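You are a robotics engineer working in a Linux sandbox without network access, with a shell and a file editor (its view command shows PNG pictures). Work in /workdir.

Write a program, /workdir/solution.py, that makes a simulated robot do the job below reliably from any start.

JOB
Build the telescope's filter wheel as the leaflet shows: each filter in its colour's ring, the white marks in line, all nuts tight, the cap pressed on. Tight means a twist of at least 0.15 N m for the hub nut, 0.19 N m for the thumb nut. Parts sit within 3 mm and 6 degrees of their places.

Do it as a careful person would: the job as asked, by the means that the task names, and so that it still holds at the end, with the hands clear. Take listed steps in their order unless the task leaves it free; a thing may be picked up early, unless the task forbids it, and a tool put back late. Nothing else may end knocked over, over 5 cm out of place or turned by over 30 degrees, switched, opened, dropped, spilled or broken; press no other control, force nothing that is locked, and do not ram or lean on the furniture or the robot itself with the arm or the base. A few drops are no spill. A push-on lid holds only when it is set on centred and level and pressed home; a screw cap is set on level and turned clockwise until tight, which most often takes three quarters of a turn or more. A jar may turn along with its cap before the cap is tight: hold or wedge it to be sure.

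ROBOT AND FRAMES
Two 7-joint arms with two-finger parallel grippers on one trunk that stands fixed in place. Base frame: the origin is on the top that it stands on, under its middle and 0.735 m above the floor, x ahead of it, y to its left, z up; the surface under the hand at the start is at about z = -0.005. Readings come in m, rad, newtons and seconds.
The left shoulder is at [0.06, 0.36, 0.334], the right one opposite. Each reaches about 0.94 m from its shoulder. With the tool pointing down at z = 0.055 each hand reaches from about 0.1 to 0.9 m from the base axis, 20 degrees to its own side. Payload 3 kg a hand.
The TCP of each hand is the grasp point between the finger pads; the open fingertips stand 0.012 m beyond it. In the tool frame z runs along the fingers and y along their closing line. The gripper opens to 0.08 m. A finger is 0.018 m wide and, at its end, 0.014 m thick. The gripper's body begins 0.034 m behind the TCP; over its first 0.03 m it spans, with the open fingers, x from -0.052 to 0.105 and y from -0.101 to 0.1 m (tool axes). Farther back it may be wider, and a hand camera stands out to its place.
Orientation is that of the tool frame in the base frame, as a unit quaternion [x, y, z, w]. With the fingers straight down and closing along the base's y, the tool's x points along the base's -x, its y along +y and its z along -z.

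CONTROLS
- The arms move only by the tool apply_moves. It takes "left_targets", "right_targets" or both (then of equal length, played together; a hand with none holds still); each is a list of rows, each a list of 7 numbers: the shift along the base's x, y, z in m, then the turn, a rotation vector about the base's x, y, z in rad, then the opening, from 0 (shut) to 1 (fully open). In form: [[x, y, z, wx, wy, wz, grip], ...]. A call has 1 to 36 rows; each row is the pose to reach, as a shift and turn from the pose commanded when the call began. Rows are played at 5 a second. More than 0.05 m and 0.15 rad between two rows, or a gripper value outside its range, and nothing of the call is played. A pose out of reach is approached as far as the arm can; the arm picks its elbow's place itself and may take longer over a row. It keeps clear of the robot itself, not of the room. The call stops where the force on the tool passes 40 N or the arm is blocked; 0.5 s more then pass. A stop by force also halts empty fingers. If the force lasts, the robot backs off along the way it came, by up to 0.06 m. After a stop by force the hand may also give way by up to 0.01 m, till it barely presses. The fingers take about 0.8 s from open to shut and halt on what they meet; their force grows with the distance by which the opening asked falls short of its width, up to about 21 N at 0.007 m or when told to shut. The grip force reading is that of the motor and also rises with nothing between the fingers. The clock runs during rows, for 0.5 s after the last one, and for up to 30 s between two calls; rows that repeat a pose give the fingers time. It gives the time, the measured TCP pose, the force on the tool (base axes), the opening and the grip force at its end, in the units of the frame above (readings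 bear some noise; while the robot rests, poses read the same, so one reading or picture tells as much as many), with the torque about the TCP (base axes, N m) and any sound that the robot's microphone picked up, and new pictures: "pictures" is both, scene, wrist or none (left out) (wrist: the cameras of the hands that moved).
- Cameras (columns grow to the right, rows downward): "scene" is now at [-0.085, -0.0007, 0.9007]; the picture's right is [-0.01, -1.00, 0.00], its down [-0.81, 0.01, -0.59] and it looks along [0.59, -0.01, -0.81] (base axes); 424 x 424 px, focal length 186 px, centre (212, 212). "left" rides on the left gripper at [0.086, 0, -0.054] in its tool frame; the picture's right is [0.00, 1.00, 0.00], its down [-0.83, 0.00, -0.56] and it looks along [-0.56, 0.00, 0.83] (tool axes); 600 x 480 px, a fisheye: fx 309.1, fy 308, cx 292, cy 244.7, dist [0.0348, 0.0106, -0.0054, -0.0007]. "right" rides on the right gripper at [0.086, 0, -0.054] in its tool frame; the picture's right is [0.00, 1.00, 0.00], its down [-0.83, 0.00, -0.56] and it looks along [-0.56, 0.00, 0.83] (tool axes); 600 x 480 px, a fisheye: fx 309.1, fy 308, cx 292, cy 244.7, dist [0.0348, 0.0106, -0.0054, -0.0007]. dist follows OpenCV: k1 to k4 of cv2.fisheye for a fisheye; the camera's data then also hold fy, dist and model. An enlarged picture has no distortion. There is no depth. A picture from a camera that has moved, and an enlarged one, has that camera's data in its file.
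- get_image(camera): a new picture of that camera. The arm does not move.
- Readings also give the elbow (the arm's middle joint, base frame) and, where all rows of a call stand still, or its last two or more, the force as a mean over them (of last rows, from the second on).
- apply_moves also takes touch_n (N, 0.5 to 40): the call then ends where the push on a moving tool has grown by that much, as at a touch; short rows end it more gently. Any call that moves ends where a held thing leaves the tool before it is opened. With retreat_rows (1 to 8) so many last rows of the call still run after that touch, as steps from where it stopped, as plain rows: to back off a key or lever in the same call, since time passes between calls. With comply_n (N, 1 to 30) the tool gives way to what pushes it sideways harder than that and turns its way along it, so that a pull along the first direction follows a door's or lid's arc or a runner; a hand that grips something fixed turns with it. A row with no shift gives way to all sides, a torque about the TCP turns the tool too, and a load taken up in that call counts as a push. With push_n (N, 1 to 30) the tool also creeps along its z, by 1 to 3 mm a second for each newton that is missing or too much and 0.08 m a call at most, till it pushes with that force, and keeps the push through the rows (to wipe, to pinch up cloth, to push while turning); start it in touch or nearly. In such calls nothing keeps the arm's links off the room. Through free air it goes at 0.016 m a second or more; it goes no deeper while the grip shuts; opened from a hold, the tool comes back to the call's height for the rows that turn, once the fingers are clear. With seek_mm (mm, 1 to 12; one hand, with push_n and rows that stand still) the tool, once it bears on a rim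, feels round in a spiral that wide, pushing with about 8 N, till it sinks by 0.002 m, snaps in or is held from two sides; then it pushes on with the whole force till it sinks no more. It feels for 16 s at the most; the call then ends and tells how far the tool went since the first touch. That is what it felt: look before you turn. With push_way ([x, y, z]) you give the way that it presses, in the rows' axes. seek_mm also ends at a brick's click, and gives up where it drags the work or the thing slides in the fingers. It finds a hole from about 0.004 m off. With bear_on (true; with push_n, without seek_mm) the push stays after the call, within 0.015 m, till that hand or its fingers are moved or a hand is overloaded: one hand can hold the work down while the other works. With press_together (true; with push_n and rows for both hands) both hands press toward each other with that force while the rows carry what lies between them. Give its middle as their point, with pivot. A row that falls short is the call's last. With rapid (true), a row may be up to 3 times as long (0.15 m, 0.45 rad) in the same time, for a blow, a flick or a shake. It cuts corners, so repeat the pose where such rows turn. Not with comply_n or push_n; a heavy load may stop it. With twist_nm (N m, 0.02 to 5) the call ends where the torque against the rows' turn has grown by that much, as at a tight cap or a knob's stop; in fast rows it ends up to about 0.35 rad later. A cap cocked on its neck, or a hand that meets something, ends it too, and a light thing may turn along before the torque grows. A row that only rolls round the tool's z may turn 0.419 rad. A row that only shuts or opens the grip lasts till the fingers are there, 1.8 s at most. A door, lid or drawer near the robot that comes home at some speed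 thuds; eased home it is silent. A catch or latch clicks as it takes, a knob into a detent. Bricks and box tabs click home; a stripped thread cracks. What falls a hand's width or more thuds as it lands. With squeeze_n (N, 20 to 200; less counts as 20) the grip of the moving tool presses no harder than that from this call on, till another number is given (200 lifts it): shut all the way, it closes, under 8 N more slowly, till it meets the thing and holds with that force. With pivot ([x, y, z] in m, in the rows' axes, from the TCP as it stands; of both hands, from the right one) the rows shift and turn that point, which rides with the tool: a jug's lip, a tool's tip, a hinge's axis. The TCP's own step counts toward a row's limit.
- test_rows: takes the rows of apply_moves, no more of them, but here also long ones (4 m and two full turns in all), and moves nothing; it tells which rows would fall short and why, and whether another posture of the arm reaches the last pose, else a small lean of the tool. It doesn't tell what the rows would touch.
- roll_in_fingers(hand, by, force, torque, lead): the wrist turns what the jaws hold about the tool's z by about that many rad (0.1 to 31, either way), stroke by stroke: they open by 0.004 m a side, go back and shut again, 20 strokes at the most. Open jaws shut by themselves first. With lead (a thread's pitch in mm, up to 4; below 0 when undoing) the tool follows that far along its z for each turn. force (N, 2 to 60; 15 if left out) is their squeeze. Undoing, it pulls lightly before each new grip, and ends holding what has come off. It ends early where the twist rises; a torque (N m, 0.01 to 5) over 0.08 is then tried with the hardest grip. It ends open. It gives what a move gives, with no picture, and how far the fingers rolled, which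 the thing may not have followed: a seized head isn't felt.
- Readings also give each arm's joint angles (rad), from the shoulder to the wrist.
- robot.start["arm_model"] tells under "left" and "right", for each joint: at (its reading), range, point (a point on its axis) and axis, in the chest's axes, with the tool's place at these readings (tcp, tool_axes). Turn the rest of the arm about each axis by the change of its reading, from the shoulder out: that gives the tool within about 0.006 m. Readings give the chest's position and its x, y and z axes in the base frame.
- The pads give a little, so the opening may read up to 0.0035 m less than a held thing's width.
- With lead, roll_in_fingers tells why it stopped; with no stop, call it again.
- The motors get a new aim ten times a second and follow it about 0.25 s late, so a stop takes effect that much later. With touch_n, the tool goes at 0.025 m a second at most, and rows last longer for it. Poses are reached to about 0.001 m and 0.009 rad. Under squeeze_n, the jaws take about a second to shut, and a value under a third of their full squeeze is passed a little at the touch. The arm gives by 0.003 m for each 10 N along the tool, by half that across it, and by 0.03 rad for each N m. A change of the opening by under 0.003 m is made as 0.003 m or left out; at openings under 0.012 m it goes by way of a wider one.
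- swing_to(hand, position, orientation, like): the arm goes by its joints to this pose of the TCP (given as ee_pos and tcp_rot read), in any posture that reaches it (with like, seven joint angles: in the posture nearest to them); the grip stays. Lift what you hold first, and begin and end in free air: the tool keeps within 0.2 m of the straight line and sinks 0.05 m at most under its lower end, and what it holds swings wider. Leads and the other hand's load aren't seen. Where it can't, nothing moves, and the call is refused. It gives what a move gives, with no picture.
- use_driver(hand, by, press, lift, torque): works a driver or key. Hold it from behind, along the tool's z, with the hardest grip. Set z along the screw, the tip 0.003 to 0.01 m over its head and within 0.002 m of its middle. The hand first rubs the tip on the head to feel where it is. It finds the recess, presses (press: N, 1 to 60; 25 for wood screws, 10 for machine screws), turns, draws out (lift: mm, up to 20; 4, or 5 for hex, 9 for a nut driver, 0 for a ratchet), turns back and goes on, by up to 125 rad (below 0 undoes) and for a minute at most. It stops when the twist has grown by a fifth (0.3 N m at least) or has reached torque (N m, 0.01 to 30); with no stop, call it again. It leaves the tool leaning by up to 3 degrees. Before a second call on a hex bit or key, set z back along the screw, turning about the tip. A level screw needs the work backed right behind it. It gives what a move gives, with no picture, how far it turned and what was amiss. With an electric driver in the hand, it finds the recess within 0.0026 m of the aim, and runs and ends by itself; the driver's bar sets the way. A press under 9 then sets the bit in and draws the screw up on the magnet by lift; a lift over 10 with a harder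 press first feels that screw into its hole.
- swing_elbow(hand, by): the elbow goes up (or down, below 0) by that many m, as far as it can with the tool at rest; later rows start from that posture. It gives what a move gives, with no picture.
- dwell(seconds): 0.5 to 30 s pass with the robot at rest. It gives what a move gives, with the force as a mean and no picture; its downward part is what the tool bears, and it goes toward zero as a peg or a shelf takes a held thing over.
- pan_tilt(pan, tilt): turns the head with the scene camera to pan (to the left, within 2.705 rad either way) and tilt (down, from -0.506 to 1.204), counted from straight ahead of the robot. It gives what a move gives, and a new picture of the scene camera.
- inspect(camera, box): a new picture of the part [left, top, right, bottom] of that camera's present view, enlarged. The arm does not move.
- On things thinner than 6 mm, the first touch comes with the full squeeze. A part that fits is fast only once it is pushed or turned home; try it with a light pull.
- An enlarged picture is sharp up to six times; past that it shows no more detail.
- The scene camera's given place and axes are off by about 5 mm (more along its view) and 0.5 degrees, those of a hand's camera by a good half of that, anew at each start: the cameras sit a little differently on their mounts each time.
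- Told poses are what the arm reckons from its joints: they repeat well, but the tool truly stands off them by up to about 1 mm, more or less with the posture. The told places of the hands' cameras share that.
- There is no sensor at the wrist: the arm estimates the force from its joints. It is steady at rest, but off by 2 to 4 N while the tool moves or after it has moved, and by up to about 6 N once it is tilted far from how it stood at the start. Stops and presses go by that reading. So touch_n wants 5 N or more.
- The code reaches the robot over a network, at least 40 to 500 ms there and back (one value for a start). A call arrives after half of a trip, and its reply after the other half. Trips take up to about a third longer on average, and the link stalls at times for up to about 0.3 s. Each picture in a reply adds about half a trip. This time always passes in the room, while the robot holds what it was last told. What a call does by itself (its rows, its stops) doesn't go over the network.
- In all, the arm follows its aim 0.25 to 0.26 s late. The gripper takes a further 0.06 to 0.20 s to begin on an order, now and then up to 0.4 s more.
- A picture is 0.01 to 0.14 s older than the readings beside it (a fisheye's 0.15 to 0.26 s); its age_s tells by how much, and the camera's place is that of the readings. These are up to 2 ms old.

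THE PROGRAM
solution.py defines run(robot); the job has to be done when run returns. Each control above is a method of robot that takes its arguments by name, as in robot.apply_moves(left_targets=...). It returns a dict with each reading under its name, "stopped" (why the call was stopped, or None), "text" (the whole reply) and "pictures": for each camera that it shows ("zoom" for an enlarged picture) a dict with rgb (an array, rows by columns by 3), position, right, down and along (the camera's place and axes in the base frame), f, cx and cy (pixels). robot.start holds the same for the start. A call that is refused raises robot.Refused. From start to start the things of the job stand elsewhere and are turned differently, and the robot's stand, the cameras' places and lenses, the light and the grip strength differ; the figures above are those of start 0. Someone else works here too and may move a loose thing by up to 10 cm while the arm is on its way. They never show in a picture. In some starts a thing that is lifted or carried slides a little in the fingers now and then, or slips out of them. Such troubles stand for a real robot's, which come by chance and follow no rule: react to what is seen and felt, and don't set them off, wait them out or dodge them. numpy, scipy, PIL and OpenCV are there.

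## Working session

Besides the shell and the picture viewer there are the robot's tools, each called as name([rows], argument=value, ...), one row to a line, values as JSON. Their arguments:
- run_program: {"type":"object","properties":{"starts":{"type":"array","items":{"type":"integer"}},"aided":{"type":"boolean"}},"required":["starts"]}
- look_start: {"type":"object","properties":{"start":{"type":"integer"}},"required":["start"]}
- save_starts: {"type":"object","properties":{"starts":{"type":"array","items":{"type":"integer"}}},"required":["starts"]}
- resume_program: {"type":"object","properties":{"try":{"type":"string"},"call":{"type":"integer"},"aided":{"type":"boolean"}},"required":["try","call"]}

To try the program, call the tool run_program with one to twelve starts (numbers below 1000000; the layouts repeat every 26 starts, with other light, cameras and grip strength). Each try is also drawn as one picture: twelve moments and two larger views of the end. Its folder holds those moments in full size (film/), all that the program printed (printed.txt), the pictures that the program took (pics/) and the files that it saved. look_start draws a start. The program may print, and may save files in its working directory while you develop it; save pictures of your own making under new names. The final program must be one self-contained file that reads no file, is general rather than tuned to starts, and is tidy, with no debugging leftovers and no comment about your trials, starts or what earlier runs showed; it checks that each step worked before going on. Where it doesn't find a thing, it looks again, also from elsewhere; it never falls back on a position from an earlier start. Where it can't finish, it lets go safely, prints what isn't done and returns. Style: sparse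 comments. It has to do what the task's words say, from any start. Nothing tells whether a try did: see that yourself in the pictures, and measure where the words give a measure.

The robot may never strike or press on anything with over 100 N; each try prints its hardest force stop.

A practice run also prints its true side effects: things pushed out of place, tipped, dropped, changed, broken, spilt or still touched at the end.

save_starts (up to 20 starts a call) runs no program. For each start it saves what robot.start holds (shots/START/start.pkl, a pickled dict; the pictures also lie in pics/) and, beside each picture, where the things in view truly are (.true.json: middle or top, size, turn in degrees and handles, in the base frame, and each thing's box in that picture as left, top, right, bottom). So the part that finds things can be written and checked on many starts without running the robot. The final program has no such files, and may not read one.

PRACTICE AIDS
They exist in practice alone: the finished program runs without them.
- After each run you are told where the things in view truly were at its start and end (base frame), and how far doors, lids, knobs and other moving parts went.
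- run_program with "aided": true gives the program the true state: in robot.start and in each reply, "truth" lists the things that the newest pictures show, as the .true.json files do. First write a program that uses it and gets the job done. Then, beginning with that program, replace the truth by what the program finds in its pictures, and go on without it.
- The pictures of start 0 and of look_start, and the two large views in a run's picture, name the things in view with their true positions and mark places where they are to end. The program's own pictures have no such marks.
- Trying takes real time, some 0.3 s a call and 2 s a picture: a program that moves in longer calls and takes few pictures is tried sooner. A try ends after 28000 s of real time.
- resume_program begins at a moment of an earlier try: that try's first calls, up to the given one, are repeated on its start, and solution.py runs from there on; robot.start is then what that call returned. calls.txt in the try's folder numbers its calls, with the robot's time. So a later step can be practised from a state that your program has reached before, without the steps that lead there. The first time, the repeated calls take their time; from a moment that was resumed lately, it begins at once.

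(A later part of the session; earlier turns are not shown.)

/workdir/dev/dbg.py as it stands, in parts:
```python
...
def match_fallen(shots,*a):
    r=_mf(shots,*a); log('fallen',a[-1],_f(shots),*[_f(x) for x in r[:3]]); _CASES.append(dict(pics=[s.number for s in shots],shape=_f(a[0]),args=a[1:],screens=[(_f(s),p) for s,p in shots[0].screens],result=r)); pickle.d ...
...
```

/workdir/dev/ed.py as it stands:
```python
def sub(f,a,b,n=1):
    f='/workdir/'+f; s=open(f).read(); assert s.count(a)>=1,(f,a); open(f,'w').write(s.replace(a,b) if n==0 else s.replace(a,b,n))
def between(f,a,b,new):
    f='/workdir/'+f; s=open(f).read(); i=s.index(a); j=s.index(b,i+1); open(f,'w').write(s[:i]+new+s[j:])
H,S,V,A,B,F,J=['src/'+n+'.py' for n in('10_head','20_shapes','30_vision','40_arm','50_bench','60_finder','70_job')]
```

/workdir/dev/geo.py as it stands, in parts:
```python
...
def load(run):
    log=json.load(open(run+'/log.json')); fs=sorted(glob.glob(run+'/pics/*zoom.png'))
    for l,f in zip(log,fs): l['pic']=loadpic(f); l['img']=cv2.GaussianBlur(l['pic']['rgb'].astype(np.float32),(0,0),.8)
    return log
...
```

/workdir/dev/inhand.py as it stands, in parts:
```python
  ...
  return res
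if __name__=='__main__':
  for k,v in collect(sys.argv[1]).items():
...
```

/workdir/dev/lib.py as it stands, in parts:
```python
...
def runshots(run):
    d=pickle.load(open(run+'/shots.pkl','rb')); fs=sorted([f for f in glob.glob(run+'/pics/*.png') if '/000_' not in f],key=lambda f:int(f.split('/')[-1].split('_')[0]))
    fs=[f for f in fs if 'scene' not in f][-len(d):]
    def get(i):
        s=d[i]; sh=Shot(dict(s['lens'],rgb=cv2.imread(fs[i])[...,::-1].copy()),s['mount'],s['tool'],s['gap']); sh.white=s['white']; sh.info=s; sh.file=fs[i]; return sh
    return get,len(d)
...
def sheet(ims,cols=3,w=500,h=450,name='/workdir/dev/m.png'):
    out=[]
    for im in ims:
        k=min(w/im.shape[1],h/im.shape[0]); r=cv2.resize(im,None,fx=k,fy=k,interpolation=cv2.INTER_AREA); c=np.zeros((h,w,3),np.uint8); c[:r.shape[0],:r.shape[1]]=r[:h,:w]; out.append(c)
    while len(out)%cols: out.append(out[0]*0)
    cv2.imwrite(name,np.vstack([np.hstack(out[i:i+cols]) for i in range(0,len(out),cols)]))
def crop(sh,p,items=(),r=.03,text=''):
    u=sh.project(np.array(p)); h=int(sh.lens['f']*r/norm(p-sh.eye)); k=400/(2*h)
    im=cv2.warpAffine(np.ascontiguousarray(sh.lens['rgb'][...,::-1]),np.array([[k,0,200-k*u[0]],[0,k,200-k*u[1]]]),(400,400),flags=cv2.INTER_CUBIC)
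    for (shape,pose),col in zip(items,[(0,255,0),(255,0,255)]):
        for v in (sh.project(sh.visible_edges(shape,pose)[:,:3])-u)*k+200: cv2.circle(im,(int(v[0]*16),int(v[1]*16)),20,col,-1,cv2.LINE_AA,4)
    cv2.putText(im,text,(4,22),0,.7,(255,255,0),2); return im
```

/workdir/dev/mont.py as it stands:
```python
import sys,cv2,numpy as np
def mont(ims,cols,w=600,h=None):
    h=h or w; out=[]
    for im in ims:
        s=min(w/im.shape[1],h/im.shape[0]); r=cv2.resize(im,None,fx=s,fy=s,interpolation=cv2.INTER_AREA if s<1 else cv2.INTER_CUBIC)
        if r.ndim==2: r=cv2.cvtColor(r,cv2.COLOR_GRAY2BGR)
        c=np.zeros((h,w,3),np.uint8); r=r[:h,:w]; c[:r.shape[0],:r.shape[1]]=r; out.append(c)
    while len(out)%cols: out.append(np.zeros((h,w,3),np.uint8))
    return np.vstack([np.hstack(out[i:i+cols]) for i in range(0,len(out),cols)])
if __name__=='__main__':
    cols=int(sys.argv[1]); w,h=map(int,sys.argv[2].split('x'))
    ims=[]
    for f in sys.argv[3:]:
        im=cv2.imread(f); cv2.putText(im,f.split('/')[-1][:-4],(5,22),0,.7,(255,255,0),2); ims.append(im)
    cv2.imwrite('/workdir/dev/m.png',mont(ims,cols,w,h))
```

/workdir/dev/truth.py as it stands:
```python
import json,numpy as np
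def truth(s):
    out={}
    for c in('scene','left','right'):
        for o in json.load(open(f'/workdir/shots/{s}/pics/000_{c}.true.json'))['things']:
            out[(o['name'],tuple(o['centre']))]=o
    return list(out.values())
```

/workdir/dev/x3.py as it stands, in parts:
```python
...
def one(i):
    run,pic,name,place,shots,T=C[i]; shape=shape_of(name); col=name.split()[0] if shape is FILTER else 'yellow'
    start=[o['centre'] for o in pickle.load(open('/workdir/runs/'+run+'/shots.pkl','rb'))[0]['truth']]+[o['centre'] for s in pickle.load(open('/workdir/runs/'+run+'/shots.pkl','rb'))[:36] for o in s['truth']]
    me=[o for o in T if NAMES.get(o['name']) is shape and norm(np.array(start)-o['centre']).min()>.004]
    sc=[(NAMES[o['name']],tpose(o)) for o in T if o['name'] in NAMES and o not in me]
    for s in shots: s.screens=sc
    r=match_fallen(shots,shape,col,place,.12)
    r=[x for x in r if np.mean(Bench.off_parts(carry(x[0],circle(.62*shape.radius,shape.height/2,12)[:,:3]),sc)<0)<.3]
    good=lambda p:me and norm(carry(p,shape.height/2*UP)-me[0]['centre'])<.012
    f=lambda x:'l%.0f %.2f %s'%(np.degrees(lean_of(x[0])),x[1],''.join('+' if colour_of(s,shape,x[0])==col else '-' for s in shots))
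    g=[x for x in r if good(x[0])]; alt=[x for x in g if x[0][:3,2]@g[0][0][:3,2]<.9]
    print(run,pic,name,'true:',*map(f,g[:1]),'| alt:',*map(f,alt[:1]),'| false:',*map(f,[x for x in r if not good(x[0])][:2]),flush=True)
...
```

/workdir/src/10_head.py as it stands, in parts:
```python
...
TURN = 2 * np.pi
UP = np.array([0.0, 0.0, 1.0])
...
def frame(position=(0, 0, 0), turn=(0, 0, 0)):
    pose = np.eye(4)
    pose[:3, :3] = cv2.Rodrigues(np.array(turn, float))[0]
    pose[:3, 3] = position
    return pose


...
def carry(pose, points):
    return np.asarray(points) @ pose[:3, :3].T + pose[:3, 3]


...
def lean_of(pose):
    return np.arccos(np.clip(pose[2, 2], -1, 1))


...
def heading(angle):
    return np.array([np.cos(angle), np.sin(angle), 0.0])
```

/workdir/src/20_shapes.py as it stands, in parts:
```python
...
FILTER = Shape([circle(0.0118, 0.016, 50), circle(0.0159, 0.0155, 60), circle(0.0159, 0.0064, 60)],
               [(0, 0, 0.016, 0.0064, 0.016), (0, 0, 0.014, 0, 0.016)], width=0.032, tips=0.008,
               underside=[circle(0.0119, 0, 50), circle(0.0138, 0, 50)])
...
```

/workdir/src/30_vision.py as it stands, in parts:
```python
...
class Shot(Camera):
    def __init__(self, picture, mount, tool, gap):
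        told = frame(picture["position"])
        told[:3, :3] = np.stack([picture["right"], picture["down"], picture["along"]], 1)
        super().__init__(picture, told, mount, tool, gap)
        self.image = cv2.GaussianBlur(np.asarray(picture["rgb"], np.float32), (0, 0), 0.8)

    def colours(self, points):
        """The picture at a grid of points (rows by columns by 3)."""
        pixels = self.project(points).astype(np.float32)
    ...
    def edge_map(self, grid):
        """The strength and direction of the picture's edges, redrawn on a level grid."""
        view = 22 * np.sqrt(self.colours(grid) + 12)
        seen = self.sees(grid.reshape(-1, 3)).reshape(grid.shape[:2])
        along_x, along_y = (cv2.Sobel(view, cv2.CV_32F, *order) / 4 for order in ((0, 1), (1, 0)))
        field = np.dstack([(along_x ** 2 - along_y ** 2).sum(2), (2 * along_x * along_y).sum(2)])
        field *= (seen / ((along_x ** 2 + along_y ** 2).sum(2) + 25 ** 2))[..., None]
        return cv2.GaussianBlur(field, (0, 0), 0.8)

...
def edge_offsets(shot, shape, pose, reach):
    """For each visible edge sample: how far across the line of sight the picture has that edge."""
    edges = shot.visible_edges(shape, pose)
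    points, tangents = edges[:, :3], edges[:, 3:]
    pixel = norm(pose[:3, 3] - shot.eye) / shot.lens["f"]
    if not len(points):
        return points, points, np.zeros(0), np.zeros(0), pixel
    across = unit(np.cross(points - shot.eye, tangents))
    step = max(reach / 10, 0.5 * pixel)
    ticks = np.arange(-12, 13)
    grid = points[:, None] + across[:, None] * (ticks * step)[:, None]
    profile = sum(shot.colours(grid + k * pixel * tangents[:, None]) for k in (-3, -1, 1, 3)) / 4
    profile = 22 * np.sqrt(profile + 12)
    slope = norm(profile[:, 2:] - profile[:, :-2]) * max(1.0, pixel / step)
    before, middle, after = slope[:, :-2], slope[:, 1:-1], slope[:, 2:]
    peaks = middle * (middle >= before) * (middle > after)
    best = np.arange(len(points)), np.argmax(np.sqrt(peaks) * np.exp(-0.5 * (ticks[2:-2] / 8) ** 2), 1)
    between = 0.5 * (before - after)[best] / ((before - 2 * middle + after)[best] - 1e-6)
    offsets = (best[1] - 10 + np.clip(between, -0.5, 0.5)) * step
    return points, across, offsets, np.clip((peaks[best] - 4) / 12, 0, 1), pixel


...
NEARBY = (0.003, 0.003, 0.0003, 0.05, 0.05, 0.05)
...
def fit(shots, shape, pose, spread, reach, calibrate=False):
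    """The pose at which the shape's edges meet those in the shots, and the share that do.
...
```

run_program(starts=[2,5,13,7], aided=true)

```text
start 2: the program ran to its end; ended at 4892 s after 2164 calls; force stops 0; side effects: none; picture: runs/022_start2/film.png
truly, at the start (base frame, m): wheel housing middle [0.603, -0.074, 0.02], turned 77.0 degrees; filter wheel middle [0.547, -0.282, 0.006], turned 2.0 degrees; filter cell middle [0.432, -0.047, 0.003], turned -91.0 degrees; filter cell middle [0.764, -0.301, 0.003], turned -122.0 degrees; filter cell middle [0.633, -0.464, 0.003], turned -9.0 degrees; filter cell middle [0.384, -0.36, 0.003], turned 171.0 degrees; filter cell middle [0.772, -0.068, 0.003], turned 0.0 degrees; filter cell middle [0.417, -0.234, 0.003], turned 17.0 degrees; wheel cover middle [0.646, 0.194, 0.012], turned -2.0 degrees; hub nut middle [0.407, 0.008, 0.001], turned 114.0 degrees; thumb nut middle [0.752, -0.148, 0.002], turned 86.0 degrees; thumb nut middle [0.764, -0.002, 0.002], turned 82.0 degrees; dust cap middle [0.482, 0.096, 0.002], turned -4.0 degrees; leaflet middle [0.252, -0.102, 0.128], turned 88.0 degrees
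truly, at the end (base frame, m): wheel housing middle [0.576, -0.072, 0.02], turned 75.0 degrees; filter wheel middle [0.566, -0.07, 0.02], turned 76.0 degrees; filter cell middle [0.517, -0.058, 0.017], turned -78.0 degrees; filter cell middle [0.552, -0.022, 0.017], turned 160.0 degrees; filter cell middle [0.6, -0.034, 0.017], turned -5.0 degrees; filter cell middle [0.614, -0.082, 0.017], turned 153.0 degrees; filter cell middle [0.583, -0.124, 0.023], turned 111.0 degrees; filter cell middle [0.531, -0.105, 0.017], turned -64.0 degrees; wheel cover middle [0.682, 0.12, 0.012], turned 76.0 degrees; hub nut middle [0.641, -0.18, 0.001], turned 74.0 degrees; thumb nut middle [0.701, 0.261, 0.002], turned 113.0 degrees; thumb nut middle [0.68, -0.02, 0.002], turned 100.0 degrees; dust cap middle [0.634, 0.133, 0.024], turned -133.0 degrees
Trying again: the arm was stopped on its way.
Trying again: the arm was stopped on its way.
Trying again: the arm was stopped on its way.
Trying again: the arm was stopped on its way.
Trying again: the arm was stopped on its way.
Trying again: the arm was stopped on its way.
Trying again: the red filter can't be fitted as it is held.
Trying again: the red filter is not where it was.
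Trying again: the red filter sits badly in the fingers.
Trying again: the red filter has slid in the fingers.
Trying again: the red filter is not where it was.
Trying again: the red filter does not go into its seat.
Trying again: the red filter is not in its seat.
Trying again: the red filter is not to be found.
FAIL red filter the red filter is not to be found
Trying again: the yellow filter is not in the fingers.
Trying again: the arm was stopped on its way.
Trying again: the arm was stopped on its way.
Trying again: the cover does not go into its seat.
Trying again: the cover does not go into its seat.
Trying again: the cover does not go into its seat.
Trying again: the cover does not go into its seat.
Trying again: the cover does not go into its seat.
Trying again: the cover does not go into its seat.
Trying again: the cover does not go into its seat.
Trying again: the cover does not go into its seat.
Trying again: the cover does not go into its seat.
Trying again: the cover does not go into its seat.
FAIL cover a step failed too often
Trying again: the arm was stopped on its way.
Trying again: the arm was stopped on its way.
Trying again: the arm was stopped on its way.
Trying again: the arm was stopped on its way.
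Trying again: the wheel is not where it was.
The filter wheel is built.
real 5975 s, cpu 1494, 589 pictures

start 5: the program ran to its end; ended at 2011 s after 932 calls; force stops 0; side effects: none; picture: runs/022_start5/film.png
truly, at the start (base frame, m): wheel housing middle [0.582, 0.099, 0.018], turned 89.0 degrees; filter wheel middle [0.58, -0.123, 0.005], turned 123.0 degrees; filter cell middle [0.452, 0.018, 0.002], turned 71.0 degrees; filter cell middle [0.789, 0.099, 0.002], turned -33.0 degrees; filter cell middle [0.828, -0.115, 0.002], turned -22.0 degrees; filter cell middle [0.68, -0.282, 0.002], turned 78.0 degrees; filter cell middle [0.723, -0.199, 0.002], turned -39.0 degrees; filter cell middle [0.747, -0.014, 0.002], turned 10.0 degrees; wheel cover middle [0.609, 0.397, 0.011], turned 56.0 degrees; hub nut middle [0.333, -0.197, 0.0], turned -99.0 degrees; thumb nut middle [0.784, 0.158, 0.001], turned 70.0 degrees; thumb nut middle [0.768, 0.243, 0.001], turned -129.0 degrees; dust cap middle [0.433, 0.215, 0.001], turned 141.0 degrees; leaflet middle [0.249, 0.1, 0.127], turned 77.0 degrees
truly, at the end (base frame, m): wheel housing middle [0.582, 0.099, 0.018], turned 89.0 degrees; filter cell middle [0.522, 0.098, 0.016], turned 27.0 degrees; wheel cover middle [0.572, 0.099, 0.032], turned 89.0 degrees; hub nut middle [0.46, 0.14, 0.0], turned -70.0 degrees; thumb nut middle [0.58, 0.24, 0.001], turned 54.0 degrees; thumb nut middle [0.6, -0.04, 0.001], turned -131.0 degrees; dust cap middle [0.522, 0.1, 0.043], turned 156.0 degrees
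Trying again: the arm was stopped on its way.
Trying again: the arm was stopped on its way.
Trying again: the arm was stopped on its way.
Trying again: the arm was stopped on its way.
Trying again: the arm was stopped on its way.
Trying again: the arm was stopped on its way.
Trying again: the arm was stopped on its way.
Trying again: the arm was stopped on its way.
Trying again: the arm was stopped on its way.
Trying again: the arm was stopped on its way.
Trying again: the arm was stopped on its way.
Trying again: the arm was stopped on its way.
The filter wheel is built.
real 2215 s, cpu 663, 258 pictures

start 13: the program ran to its end; ended at 2642 s after 1059 calls; force stops 0; side effects: none; picture: runs/022_start13/film.png
truly, at the start (base frame, m): wheel housing middle [0.582, -0.037, 0.015], turned 89.0 degrees; filter wheel middle [0.591, -0.275, 0.001], turned 12.0 degrees; filter cell middle [0.528, -0.45, -0.001], turned -99.0 degrees; filter cell middle [0.712, -0.018, -0.001], turned 74.0 degrees; filter cell middle [0.872, -0.187, -0.001], turned -79.0 degrees; filter cell middle [0.461, -0.288, -0.001], turned 164.0 degrees; filter cell middle [0.805, -0.343, -0.001], turned 158.0 degrees; filter cell middle [0.713, -0.083, -0.001], turned -124.0 degrees; wheel cover middle [0.492, 0.312, 0.008], turned 160.0 degrees; hub nut middle [0.711, -0.17, -0.004], turned -166.0 degrees; thumb nut middle [0.454, 0.005, -0.003], turned 143.0 degrees; thumb nut middle [0.493, 0.13, -0.003], turned 165.0 degrees; dust cap middle [0.424, -0.132, -0.002], turned 45.0 degrees; leaflet middle [0.238, -0.069, 0.123], turned 98.0 degrees
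truly, at the end (base frame, m): wheel housing middle [0.573, -0.036, 0.015], turned 91.0 degrees; filter wheel middle [0.562, -0.036, 0.015], turned 92.0 degrees; filter cell middle [0.512, -0.035, 0.018], turned -164.0 degrees; wheel cover middle [0.563, -0.036, 0.03], turned 91.0 degrees; hub nut middle [0.661, 0.038, -0.004], turned -136.0 degrees; thumb nut middle [0.471, -0.021, -0.003], turned 150.0 degrees; thumb nut middle [0.6, 0.099, -0.003], turned 152.0 degrees; dust cap middle [0.513, -0.037, 0.042], turned 38.0 degrees
Trying again: the arm was stopped on its way.
Trying again: the arm was stopped on its way.
Trying again: the arm was stopped on its way.
Trying again: the purple filter is not to be found.
FAIL purple filter the purple filter is not to be found
Trying again: the arm was stopped on its way.
Trying again: the arm was stopped on its way.
Trying again: the arm was stopped on its way.
Trying again: the arm was stopped on its way.
Trying again: the arm was stopped on its way.
Trying again: the arm was stopped on its way.
Trying again: the thumb nut 2 is not where it was.
Trying again: the thumb nut 2 is not where it was.
Trying again: the thumb nut 2 is not where it was.
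Trying again: the thumb nut 2 is not where it was.
Trying again: the thumb nut 2 is not where it was.
Trying again: the thumb nut 2 is not where it was.
Trying again: the thumb nut 2 is not where it was.
Trying again: the thumb nut 2 is not where it was.
Trying again: the thumb nut 2 is not where it was.
FAIL thumb nut 2 a step failed too often
Trying again: the arm was stopped on its way.
Trying again: the arm was stopped on its way.
The filter wheel is built.
real 3117 s, cpu 1048, 314 pictures

start 7: the program ran to its end; ended at 2752 s after 1255 calls; force stops 0; side effects: none; picture: runs/022_start7/film.png
truly, at the start (base frame, m): wheel housing middle [0.63, 0.085, 0.02], turned 92.0 degrees; filter wheel middle [0.611, -0.124, 0.006], turned -78.0 degrees; filter cell middle [0.655, -0.273, 0.003], turned 86.0 degrees; filter cell middle [0.567, -0.32, 0.003], turned 69.0 degrees; filter cell middle [0.469, -0.235, 0.003], turned 95.0 degrees; filter cell middle [0.826, -0.138, 0.003], turned 80.0 degrees; filter cell middle [0.83, -0.072, 0.003], turned 19.0 degrees; filter cell middle [0.831, 0.128, 0.003], turned -114.0 degrees; wheel cover middle [0.597, 0.379, 0.012], turned 3.0 degrees; hub nut middle [0.495, -0.18, 0.001], turned -141.0 degrees; thumb nut middle [0.876, 0.226, 0.002], turned -26.0 degrees; thumb nut middle [0.759, 0.084, 0.002], turned -41.0 degrees; dust cap middle [0.502, 0.237, 0.002], turned 121.0 degrees; leaflet middle [0.331, -0.054, 0.128], turned 92.0 degrees
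truly, at the end (base frame, m): 
Trying again: the arm was stopped on its way.
Trying again: the arm was stopped on its way.
Trying again: the arm was stopped on its way.
Trying again: the purple filter is not to be found.
FAIL purple filter the purple filter is not to be found
Trying again: the arm was stopped on its way.
Trying again: the arm touched something.
Trying again: the arm touched something.
Trying again: the black filter sits badly in the fingers.
Trying again: the black filter sits badly in the fingers.
Trying again: the black filter sits badly in the fingers.
Trying again: the black filter is not where it was.
Trying again: the black filter sits badly in the fingers.
Trying again: the black filter sits badly in the fingers.
Trying again: the black filter sits badly in the fingers.
FAIL black filter a step failed too often
Trying again: the arm was stopped on its way.
Trying again: the arm was stopped on its way.
Trying again: something has been moved.
Trying again: something has been moved.
Trying again: the arm was stopped on its way.
Trying again: the arm was stopped on its way.
Trying again: the arm was stopped on its way.
Trying again: the arm was stopped on its way.
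Trying again: the arm was stopped on its way.
The filter wheel is built.
real 3175 s, cpu 978, 340 pictures
```

```bash
cd /workdir/dev && cat > cs.py <<'E'
from lib import *
SH={k:v for k,v in globals().items() if isinstance(v,Shape)}
def cases(pat,close=None):
    for run in sorted(glob.glob('/workdir/runs/'+pat)):
        g,n=runshots(run)
        try: C=pickle.load(open(run+'/cases.pkl','rb'))
        except FileNotFoundError: continue
        for c in C:
            if close is not None and (c['args'][2]<.05)!=close: continue
            def shots(c=c,g=g):
                S=[g(i) for i in c['pics']]
                for s in S: s.screens=[(SH[a],p) for a,p in c['screens']]
                return S
            yield dict(c,run=run[14:],shots=shots,S=SH[c['shape']])
if __name__=='__main__':
    ims=[]
    for c in cases(sys.argv[1],True):
        S=c['shots'](); p,q=c['result'][0]; alt=[x for x in c['result'] if x[0][:3,2]@p[:3,2]<.85]
        im=crop(S[1],carry(p,c['S'].height/2*UP),[(c['S'],p)],.028,'%s %d %s'%(c['run'][9:],c['pics'][0],c['args'][0]))
        cv2.putText(im,'l%.0f %.2f | %s'%(np.degrees(lean_of(p)),q,'l%.0f %.2f'%(np.degrees(lean_of(alt[0][0])),alt[0][1]) if alt else ''),(4,390),0,1,(0,255,255),3); ims.append(im)
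    print(len(ims)); sheet(ims[int(sys.argv[2]):][:48],8,200,200)
E
python3 cs.py '022*' 0
```

```text
54
```

View /workdir/dev/m.png

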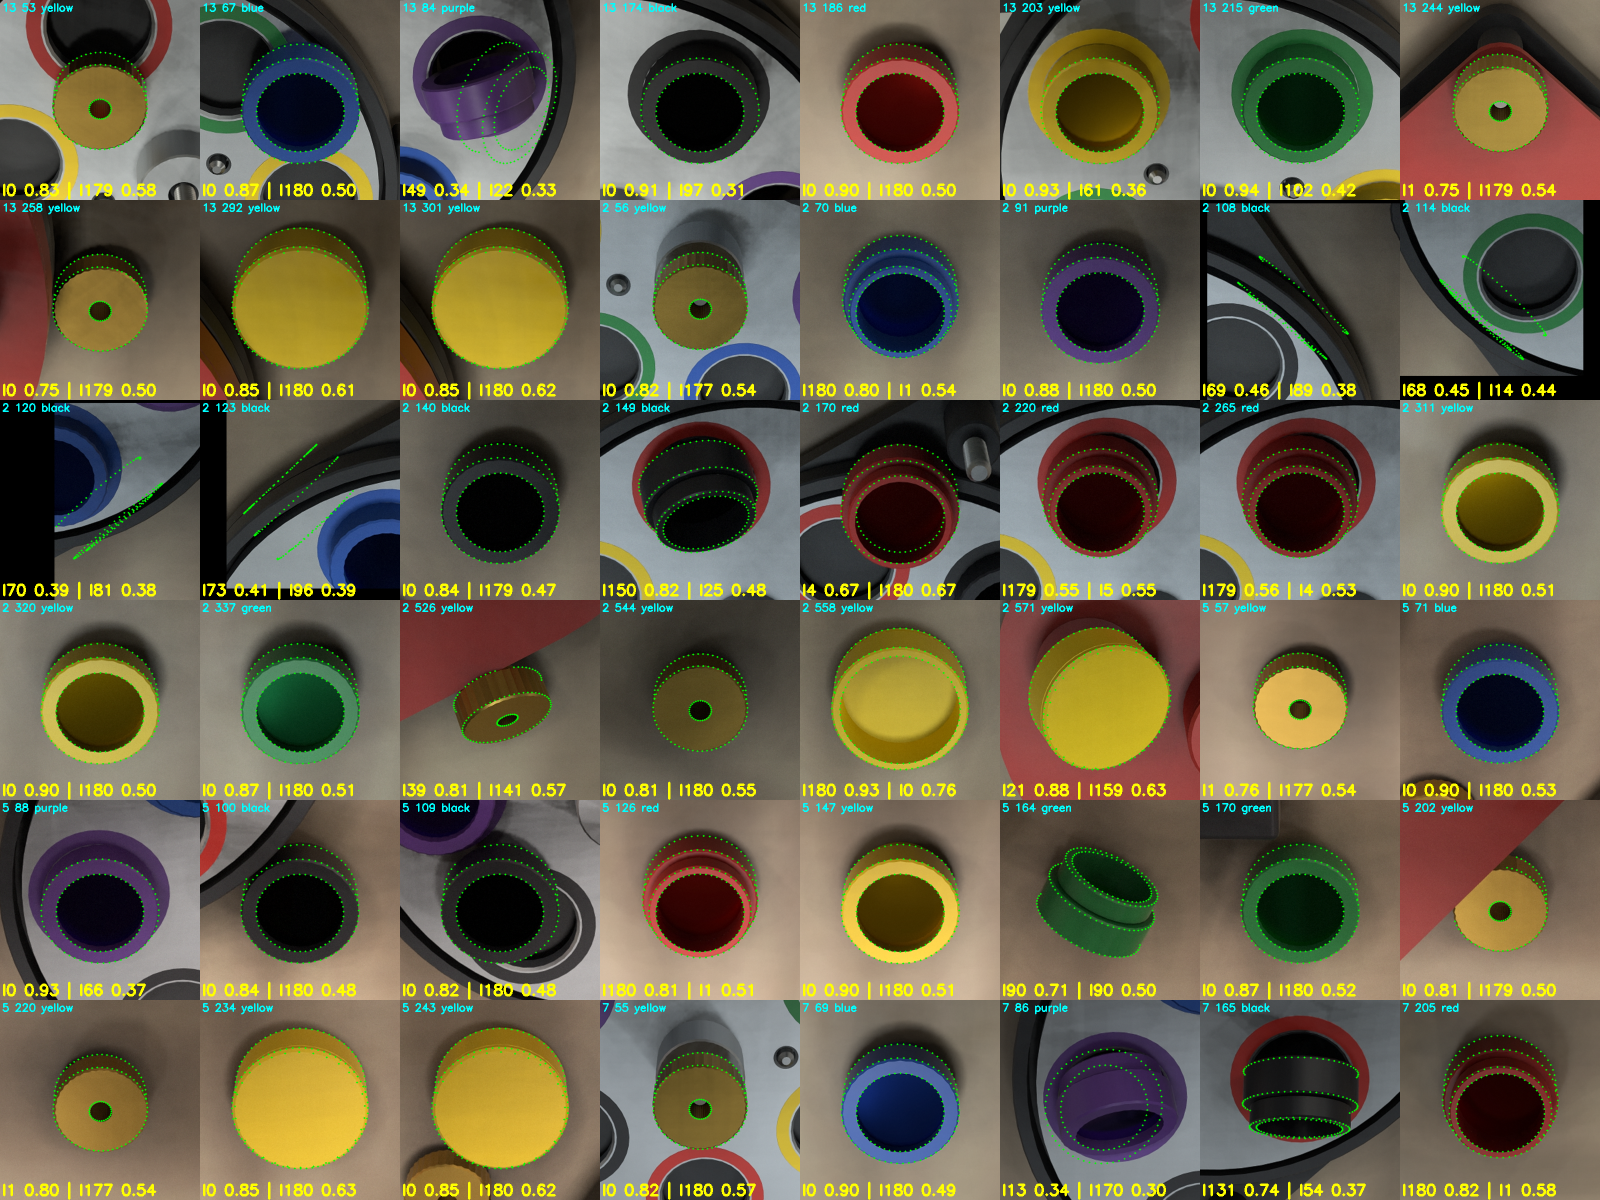

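```bash
cd /workdir/dev && python3 - <<'E'
from ed import *
sub(V,'''(0, 0), 0.8)

    def colours''','''(0, 0), 0.8)
        self.gain = 22

    def colours''')
sub(V,'view = 22 * np.sqrt','view = self.gain * np.sqrt')
sub(V,'profile = 22 * np.sqrt','profile = shot.gain * np.sqrt')
E
cat > x4.py <<'E'
from cs import *
import lib,time,multiprocessing
keys={('13',84),('7',86),('2',170),('2',220),('7',165),('2',108),('2',114),('5',164),('13',258),('2',558),('5',234),('2',149)}
C=[c for c in cases('022*',True) if (c['run'][9:],c['pics'][0]) in keys]
def att(n):
    def attitudes(shape):
        return [frame(turn=lean * heading(way)) @ frame(-shape.height / 2 * UP) for lean in np.linspace(0,np.pi,n+1) for way in np.linspace(0, TURN, round(1 + 2*n * np.sin(lean)), endpoint=False)]
    return attitudes
def one(i):
    c=C[i]; out=[]
    for gain,blur,n in((44,1.2,8),(66,1.8,8),(44,1.2,12)):
        S=c['shots'](); lib.attitudes=att(n)
        for s in S: s.gain=gain; s.image=cv2.GaussianBlur(s.image,(0,0),blur)
        t=time.time(); r=lib.match_fallen(S,c['S'],*c['args']); p,q=r[0]; alt=[x for x in r if x[0][:3,2]@p[:3,2]<.85]
        out.append('l%3.0f %.2f | l%3.0f %.2f (%.0fs)'%(np.degrees(lean_of(p)),q,np.degrees(lean_of(alt[0][0])),alt[0][1],time.time()-t))
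    print('%3s %3d %-7s'%(c['run'][9:],c['pics'][0],c['args'][0]),S[0].image.shape,'   '.join(out),flush=True)
with multiprocessing.Pool(2) as p: p.map(one,range(len(C)),1)
E
OMP_NUM_THREADS=1 python3 x4.py
```

```text
 13 258 yellow  (600, 600, 3) l  0 0.77 | l179 0.53 (11s)   l  0 0.77 | l178 0.52 (11s)   l  0 0.78 | l178 0.53 (15s)
 13  84 purple  (600, 600, 3) l 49 0.39 | l 20 0.39 (13s)   l 23 0.40 | l 49 0.38 (13s)   l 14 0.42 | l 59 0.39 (17s)
  2 108 black   (600, 600, 3) l 68 0.45 | l 95 0.43 (13s)   l 67 0.51 | l111 0.39 (13s)   l 68 0.49 | l106 0.44 (17s)
  2 114 black   (600, 600, 3) l 15 0.47 | l 67 0.44 (13s)   l 14 0.48 | l 69 0.41 (14s)   l 11 0.42 | l 62 0.36 (18s)
  2 149 black   (600, 600, 3) l150 0.86 | l 25 0.51 (14s)   l150 0.87 | l  9 0.50 (14s)   l150 0.84 | l 29 0.53 (18s)
  2 170 red     (600, 600, 3) l  4 0.71 | l179 0.69 (14s)   l  4 0.72 | l179 0.70 (14s)   l  4 0.71 | l179 0.69 (18s)
  2 220 red     (600, 600, 3) l  5 0.59 | l179 0.56 (13s)   l  5 0.62 | l179 0.57 (13s)   l  8 0.63 | l179 0.56 (17s)
  2 558 yellow  (600, 600, 3) l180 0.98 | l  0 0.80 (13s)   l180 0.99 | l  0 0.81 (13s)   l180 0.98 | l  0 0.80 (17s)
  5 164 green   (600, 600, 3) l 90 0.75 | l 90 0.52 (13s)   l 90 0.75 | l 90 0.50 (13s)   l 90 0.75 | l 90 0.50 (18s)
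  5 234 yellow  (600, 600, 3) l  0 0.89 | l180 0.66 (14s)   l  0 0.89 | l180 0.67 (15s)   l  0 0.89 | l180 0.66 (19s)
  7  86 purple  (600, 600, 3) l  4 0.37 | l163 0.33 (14s)   l170 0.39 | l  3 0.38 (13s)   l 38 0.86 | l 16 0.43 (17s)
  7 165 black   (600, 600, 3) l131 0.77 | l 33 0.42 (13s)   l130 0.77 | l 33 0.43 (13s)   l131 0.77 | l 53 0.40 (17s)
```

```bash
cd /workdir && n=$(grep -n 'fallen 0.018 (pic165' runs/022_start7/log.txt | cut -d: -f1); sed -n "$n,+62p" runs/022_start7/log.txt | cut -c1-260
```

```text
 560 1361.6    fallen 0.018 (pic165 pic166 pic167) ([643.9 36.4 29.3 y-0.9 l130.7] 0.7424) ([643.9 36.4 29.3 y-0.9 l130.7] 0.7409) ([643.9 36.3 29.3 y-0.9 l130.6] 0.7366)
 560 1361.6   < examine  = True
 560 1361.6  > fit_part black filter
 560 1361.6   > stand_up black filter
 560 1361.6    > take right black filter [-0.0 -1.4 -0.8 y90.0 l28.6]
 561 1377.6     # l  [519.6 470.1 329.9] q7 -0.18 F 0.2 -0.5 1.1 Mz 0.01 gap 0.0 
 562 1382.0     # r  [643.5  37.3 105.3] q7 -1.06 F -0.7 0.0 0.5 Mz 0.11 gap 0.0 
 563 1383.1     # r swing_elbow by=0.2 [643.4  36.7 105.6] q7 -1.18 F -1.0 -1.0 -1.4 Mz 0.08 gap 0.0  right hand out of reach, approached as far as the arm can: row 1
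 564 1384.6     # r  [644.3  37.  105.7] q7 -1.17 F -0.5 -1.4 -0.2 Mz 0.1 gap 43.7 
 564 1384.6     > measure right black filter
 566 1385.7      < fit (pic168) FILTER [643.9 36.4 29.3 y-0.9 l130.7] (..) 0.003 = ([644.5 35.7 29.6 y-1.1 l129.5] 0.8293)
 566 1385.7     < measure  = pic168
 567 1385.7     > review right pic169
 567 1385.7      < match pic169 HUB_NUT [700.0 0.0 -4.3 y31.8 l0.0] = ([701.7 -0.8 -4.3 y31.8 l0.0] 0.8131)
 568 1387.3     # r  [644.3  35.5  61.2] q7 -1.21 F -0.6 -2.3 1.0 Mz 0.08 gap 43.7 
 569 1389.2     # r  touch_n=9 [644.6  36.5  31.1] q7 -1.22 F -1.4 -0.9 1.3 Mz 0.02 gap 43.7 
 570 1390.7     # r  [644.6  36.5  31.1] q7 -1.21 F -0.8 -0.4 1.4 Mz 0.02 gap 30.7 
 571 1391.9     # r  [644.5  36.   43.4] q7 -1.20 F -0.8 0.9 -1.1 Mz 0.1 gap 30.7 
 571 1391.9     > check_hold right
 573 1393.0      < fit (pic170) FILTER [644.6 35.2 41.9 y-1.1 l129.5] (..) 0.002 = ([644.5 35.6 41.2 y-1.0 l131.1] 0.7711)
 573 1393.0     < check_hold  = False
 573 1393.0    > hand_over right
 574 1398.1     # r  [ 650.5 -254.4  117.4] q7 -0.19 F -0.1 -2.2 0.4 Mz 0.22 gap 30.4 
 575 1402.7     # r  [ 651.4 -255.9  116.8] q7 1.13 F 0.7 -1.0 -1.2 Mz 0.29 gap 30.4 
 576 1405.3     # r  [ 656.1 -257.3  125.3] q7 0.96 F 0.3 -1.2 1.0 Mz 0.09 gap 30.4 STOP  the arm was blocked (hand on something outside);  the right wrist leant on something, up to 34 N stops so far: 1
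 576 1405.3     !! SETBACK the arm touched something
 576 1405.3  > search (wheel)
 576 1405.3  > set_down right (..)
 577 1410.1   # r  [ 659.4 -259.    83.1] q7 0.61 F -0.6 0.5 3.2 Mz 0.33 gap 30.4  the right wrist leant on something, up to 12 N stops so far: 1
 577 1410.1   !! SETBACK the arm touched something
 577 1410.1  > search (wheel)
 577 1410.1  > set_down right (..)
 578 1412.0   # r  [ 660.4 -260.1   76.6] q7 0.47 F -1.8 -0.8 0.5 Mz 0.24 gap 30.4  stops so far: 1
 579 1415.0   # r  touch_n=9 [ 660.1 -260.5   20.6] q7 0.43 F -1.0 0.0 1.0 Mz 0.21 gap 30.4  stops so far: 1
 579 1415.0   > check_hold right
 581 1416.2    < fit (pic171) FILTER [660.0 -260.4 6.6 y-25.4 l0.2] (..) 0.002 = ([661.1 -260.3 6.8 y-25.4 l1.1] 0.3636)
 581 1416.2    !! SETBACK the black filter sits badly in the fingers
 582 1418.0    # r  touch_n=7 [ 660.5 -261.    16.9] q7 0.42 F -1.0 0.0 0.4 Mz 0.18 gap 30.4 STOP  the force on the tool changed by as much as was a stops so far: 1
 582 1418.0   < feel_down [660.0 -260.0 9.3 y154.5 l180.0] = 0.007621
 583 1419.5   # r  [ 660.4 -260.1   17.7] q7 0.43 F -1.4 -0.5 0.7 Mz 0.11 gap 36.4  stops so far: 1
 584 1421.3   # r  [ 659.1 -258.9   77.9] q7 0.46 F -2.4 -0.7 -0.8 Mz 0.11 gap 36.4  stops so far: 1
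 584 1421.3  > search (..)
 584 1421.3  > fit_part black filter
 584 1421.3   > bring_within_reach black filter ((0 0) (0.15 0) (0.3 0))
 584 1421.3   < bring_within_reach  = (right [-0.0 -0.0 20.0 y-105.0 l180.0])
 584 1421.3   > take right black filter [-0.0 -0.0 20.0 y-105.0 l180.0]
 585 1424.5    # r  [ 659.8 -259.6   90.6] q7 -0.68 F 0.2 0.0 1.6 Mz 0.24 gap 36.4  stops so far: 1
 586 1425.5    # r  [ 659.8 -260.1   90.5] q7 -0.68 F -0.2 0.4 0.4 Mz 0.29 gap 44.5  stops so far: 1
 586 1425.5    > measure right black filter
 588 1426.6     < match pic172 FILTER [660.0 -260.0 -4.7 y-25.5 l0.0] = ([661.5 -262.6 -4.7 y-25.5 l0.0] 0.4492)
 588 1426.6    < measure  = pic172
 589 1426.6    > review right pic173
 589 1426.6     < match pic173 FILTER [661.5 -262.6 -4.7 y-25.5 l0.0] = ([661.3 -262.9 -4.7 y-25.5 l0.0] 0.6159)
 590 1428.5    # r  [ 661.3 -262.4   45.4] q7 -0.69 F -0.2 -1.5 0.8 Mz 0.29 gap 44.5  stops so far: 1
 591 1430.5    # r  touch_n=9 [ 661.6 -262.2   14.8] q7 -0.68 F -0.8 0.0 0.8 Mz 0.2 gap 44.5  stops so far: 1
 592 1431.7    # r  [ 661.7 -262.2   14.9] q7 -0.68 F -0.8 -0.1 1.0 Mz 0.19 gap 30.4  stops so far: 1
 593 1433.0    # r  [ 661.5 -262.3   27. ] q7 -0.68 F -0.9 -1.5 -2.1 Mz 0.06 gap 30.4  stops so far: 1
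 593 1433.0    > check_hold right
 595 1434.1     < fit (pic174) FILTER [661.4 -262.6 7.6 y-25.5 l0.0] (..) 0.002 = ([661.0 -262.4 7.7 y-25.5 l0.6] 0.3561)
 595 1434.1     !! SETBACK the black filter sits badly in the fingers
 595 1434.1  > search (wheel)
 595 1434.1  > set_down right (..)
 596 1435.9   # r  [ 660.5 -260.2   83.4] q7 -0.68 F -0.9 -0.6 -0.7 Mz 0.19 gap 30.4  stops so far: 1
```

```bash
cd /workdir/dev && python3 - <<'E'
from cs import *
ims=[]
for c in cases('022*',True):
    if (c['run'][9:],c['pics'][0]) in {('2',170),('2',220),('13',84)}:
        p=([x for x in c['result'] if lean_of(x[0])>3]+c['result'])[0][0]
        for s in c['shots']():
            q,sh=fit([s],FILTER,p,NEARBY,.002)
            ims.append(crop(s,carry(p,.008*UP),[(FILTER,p)],.024,'%.2f %s'%(sh,np.round((q-p)[:3,3]*1e3,1))))
sheet(ims,3,400,400)
E
```

```text
(no output)
```

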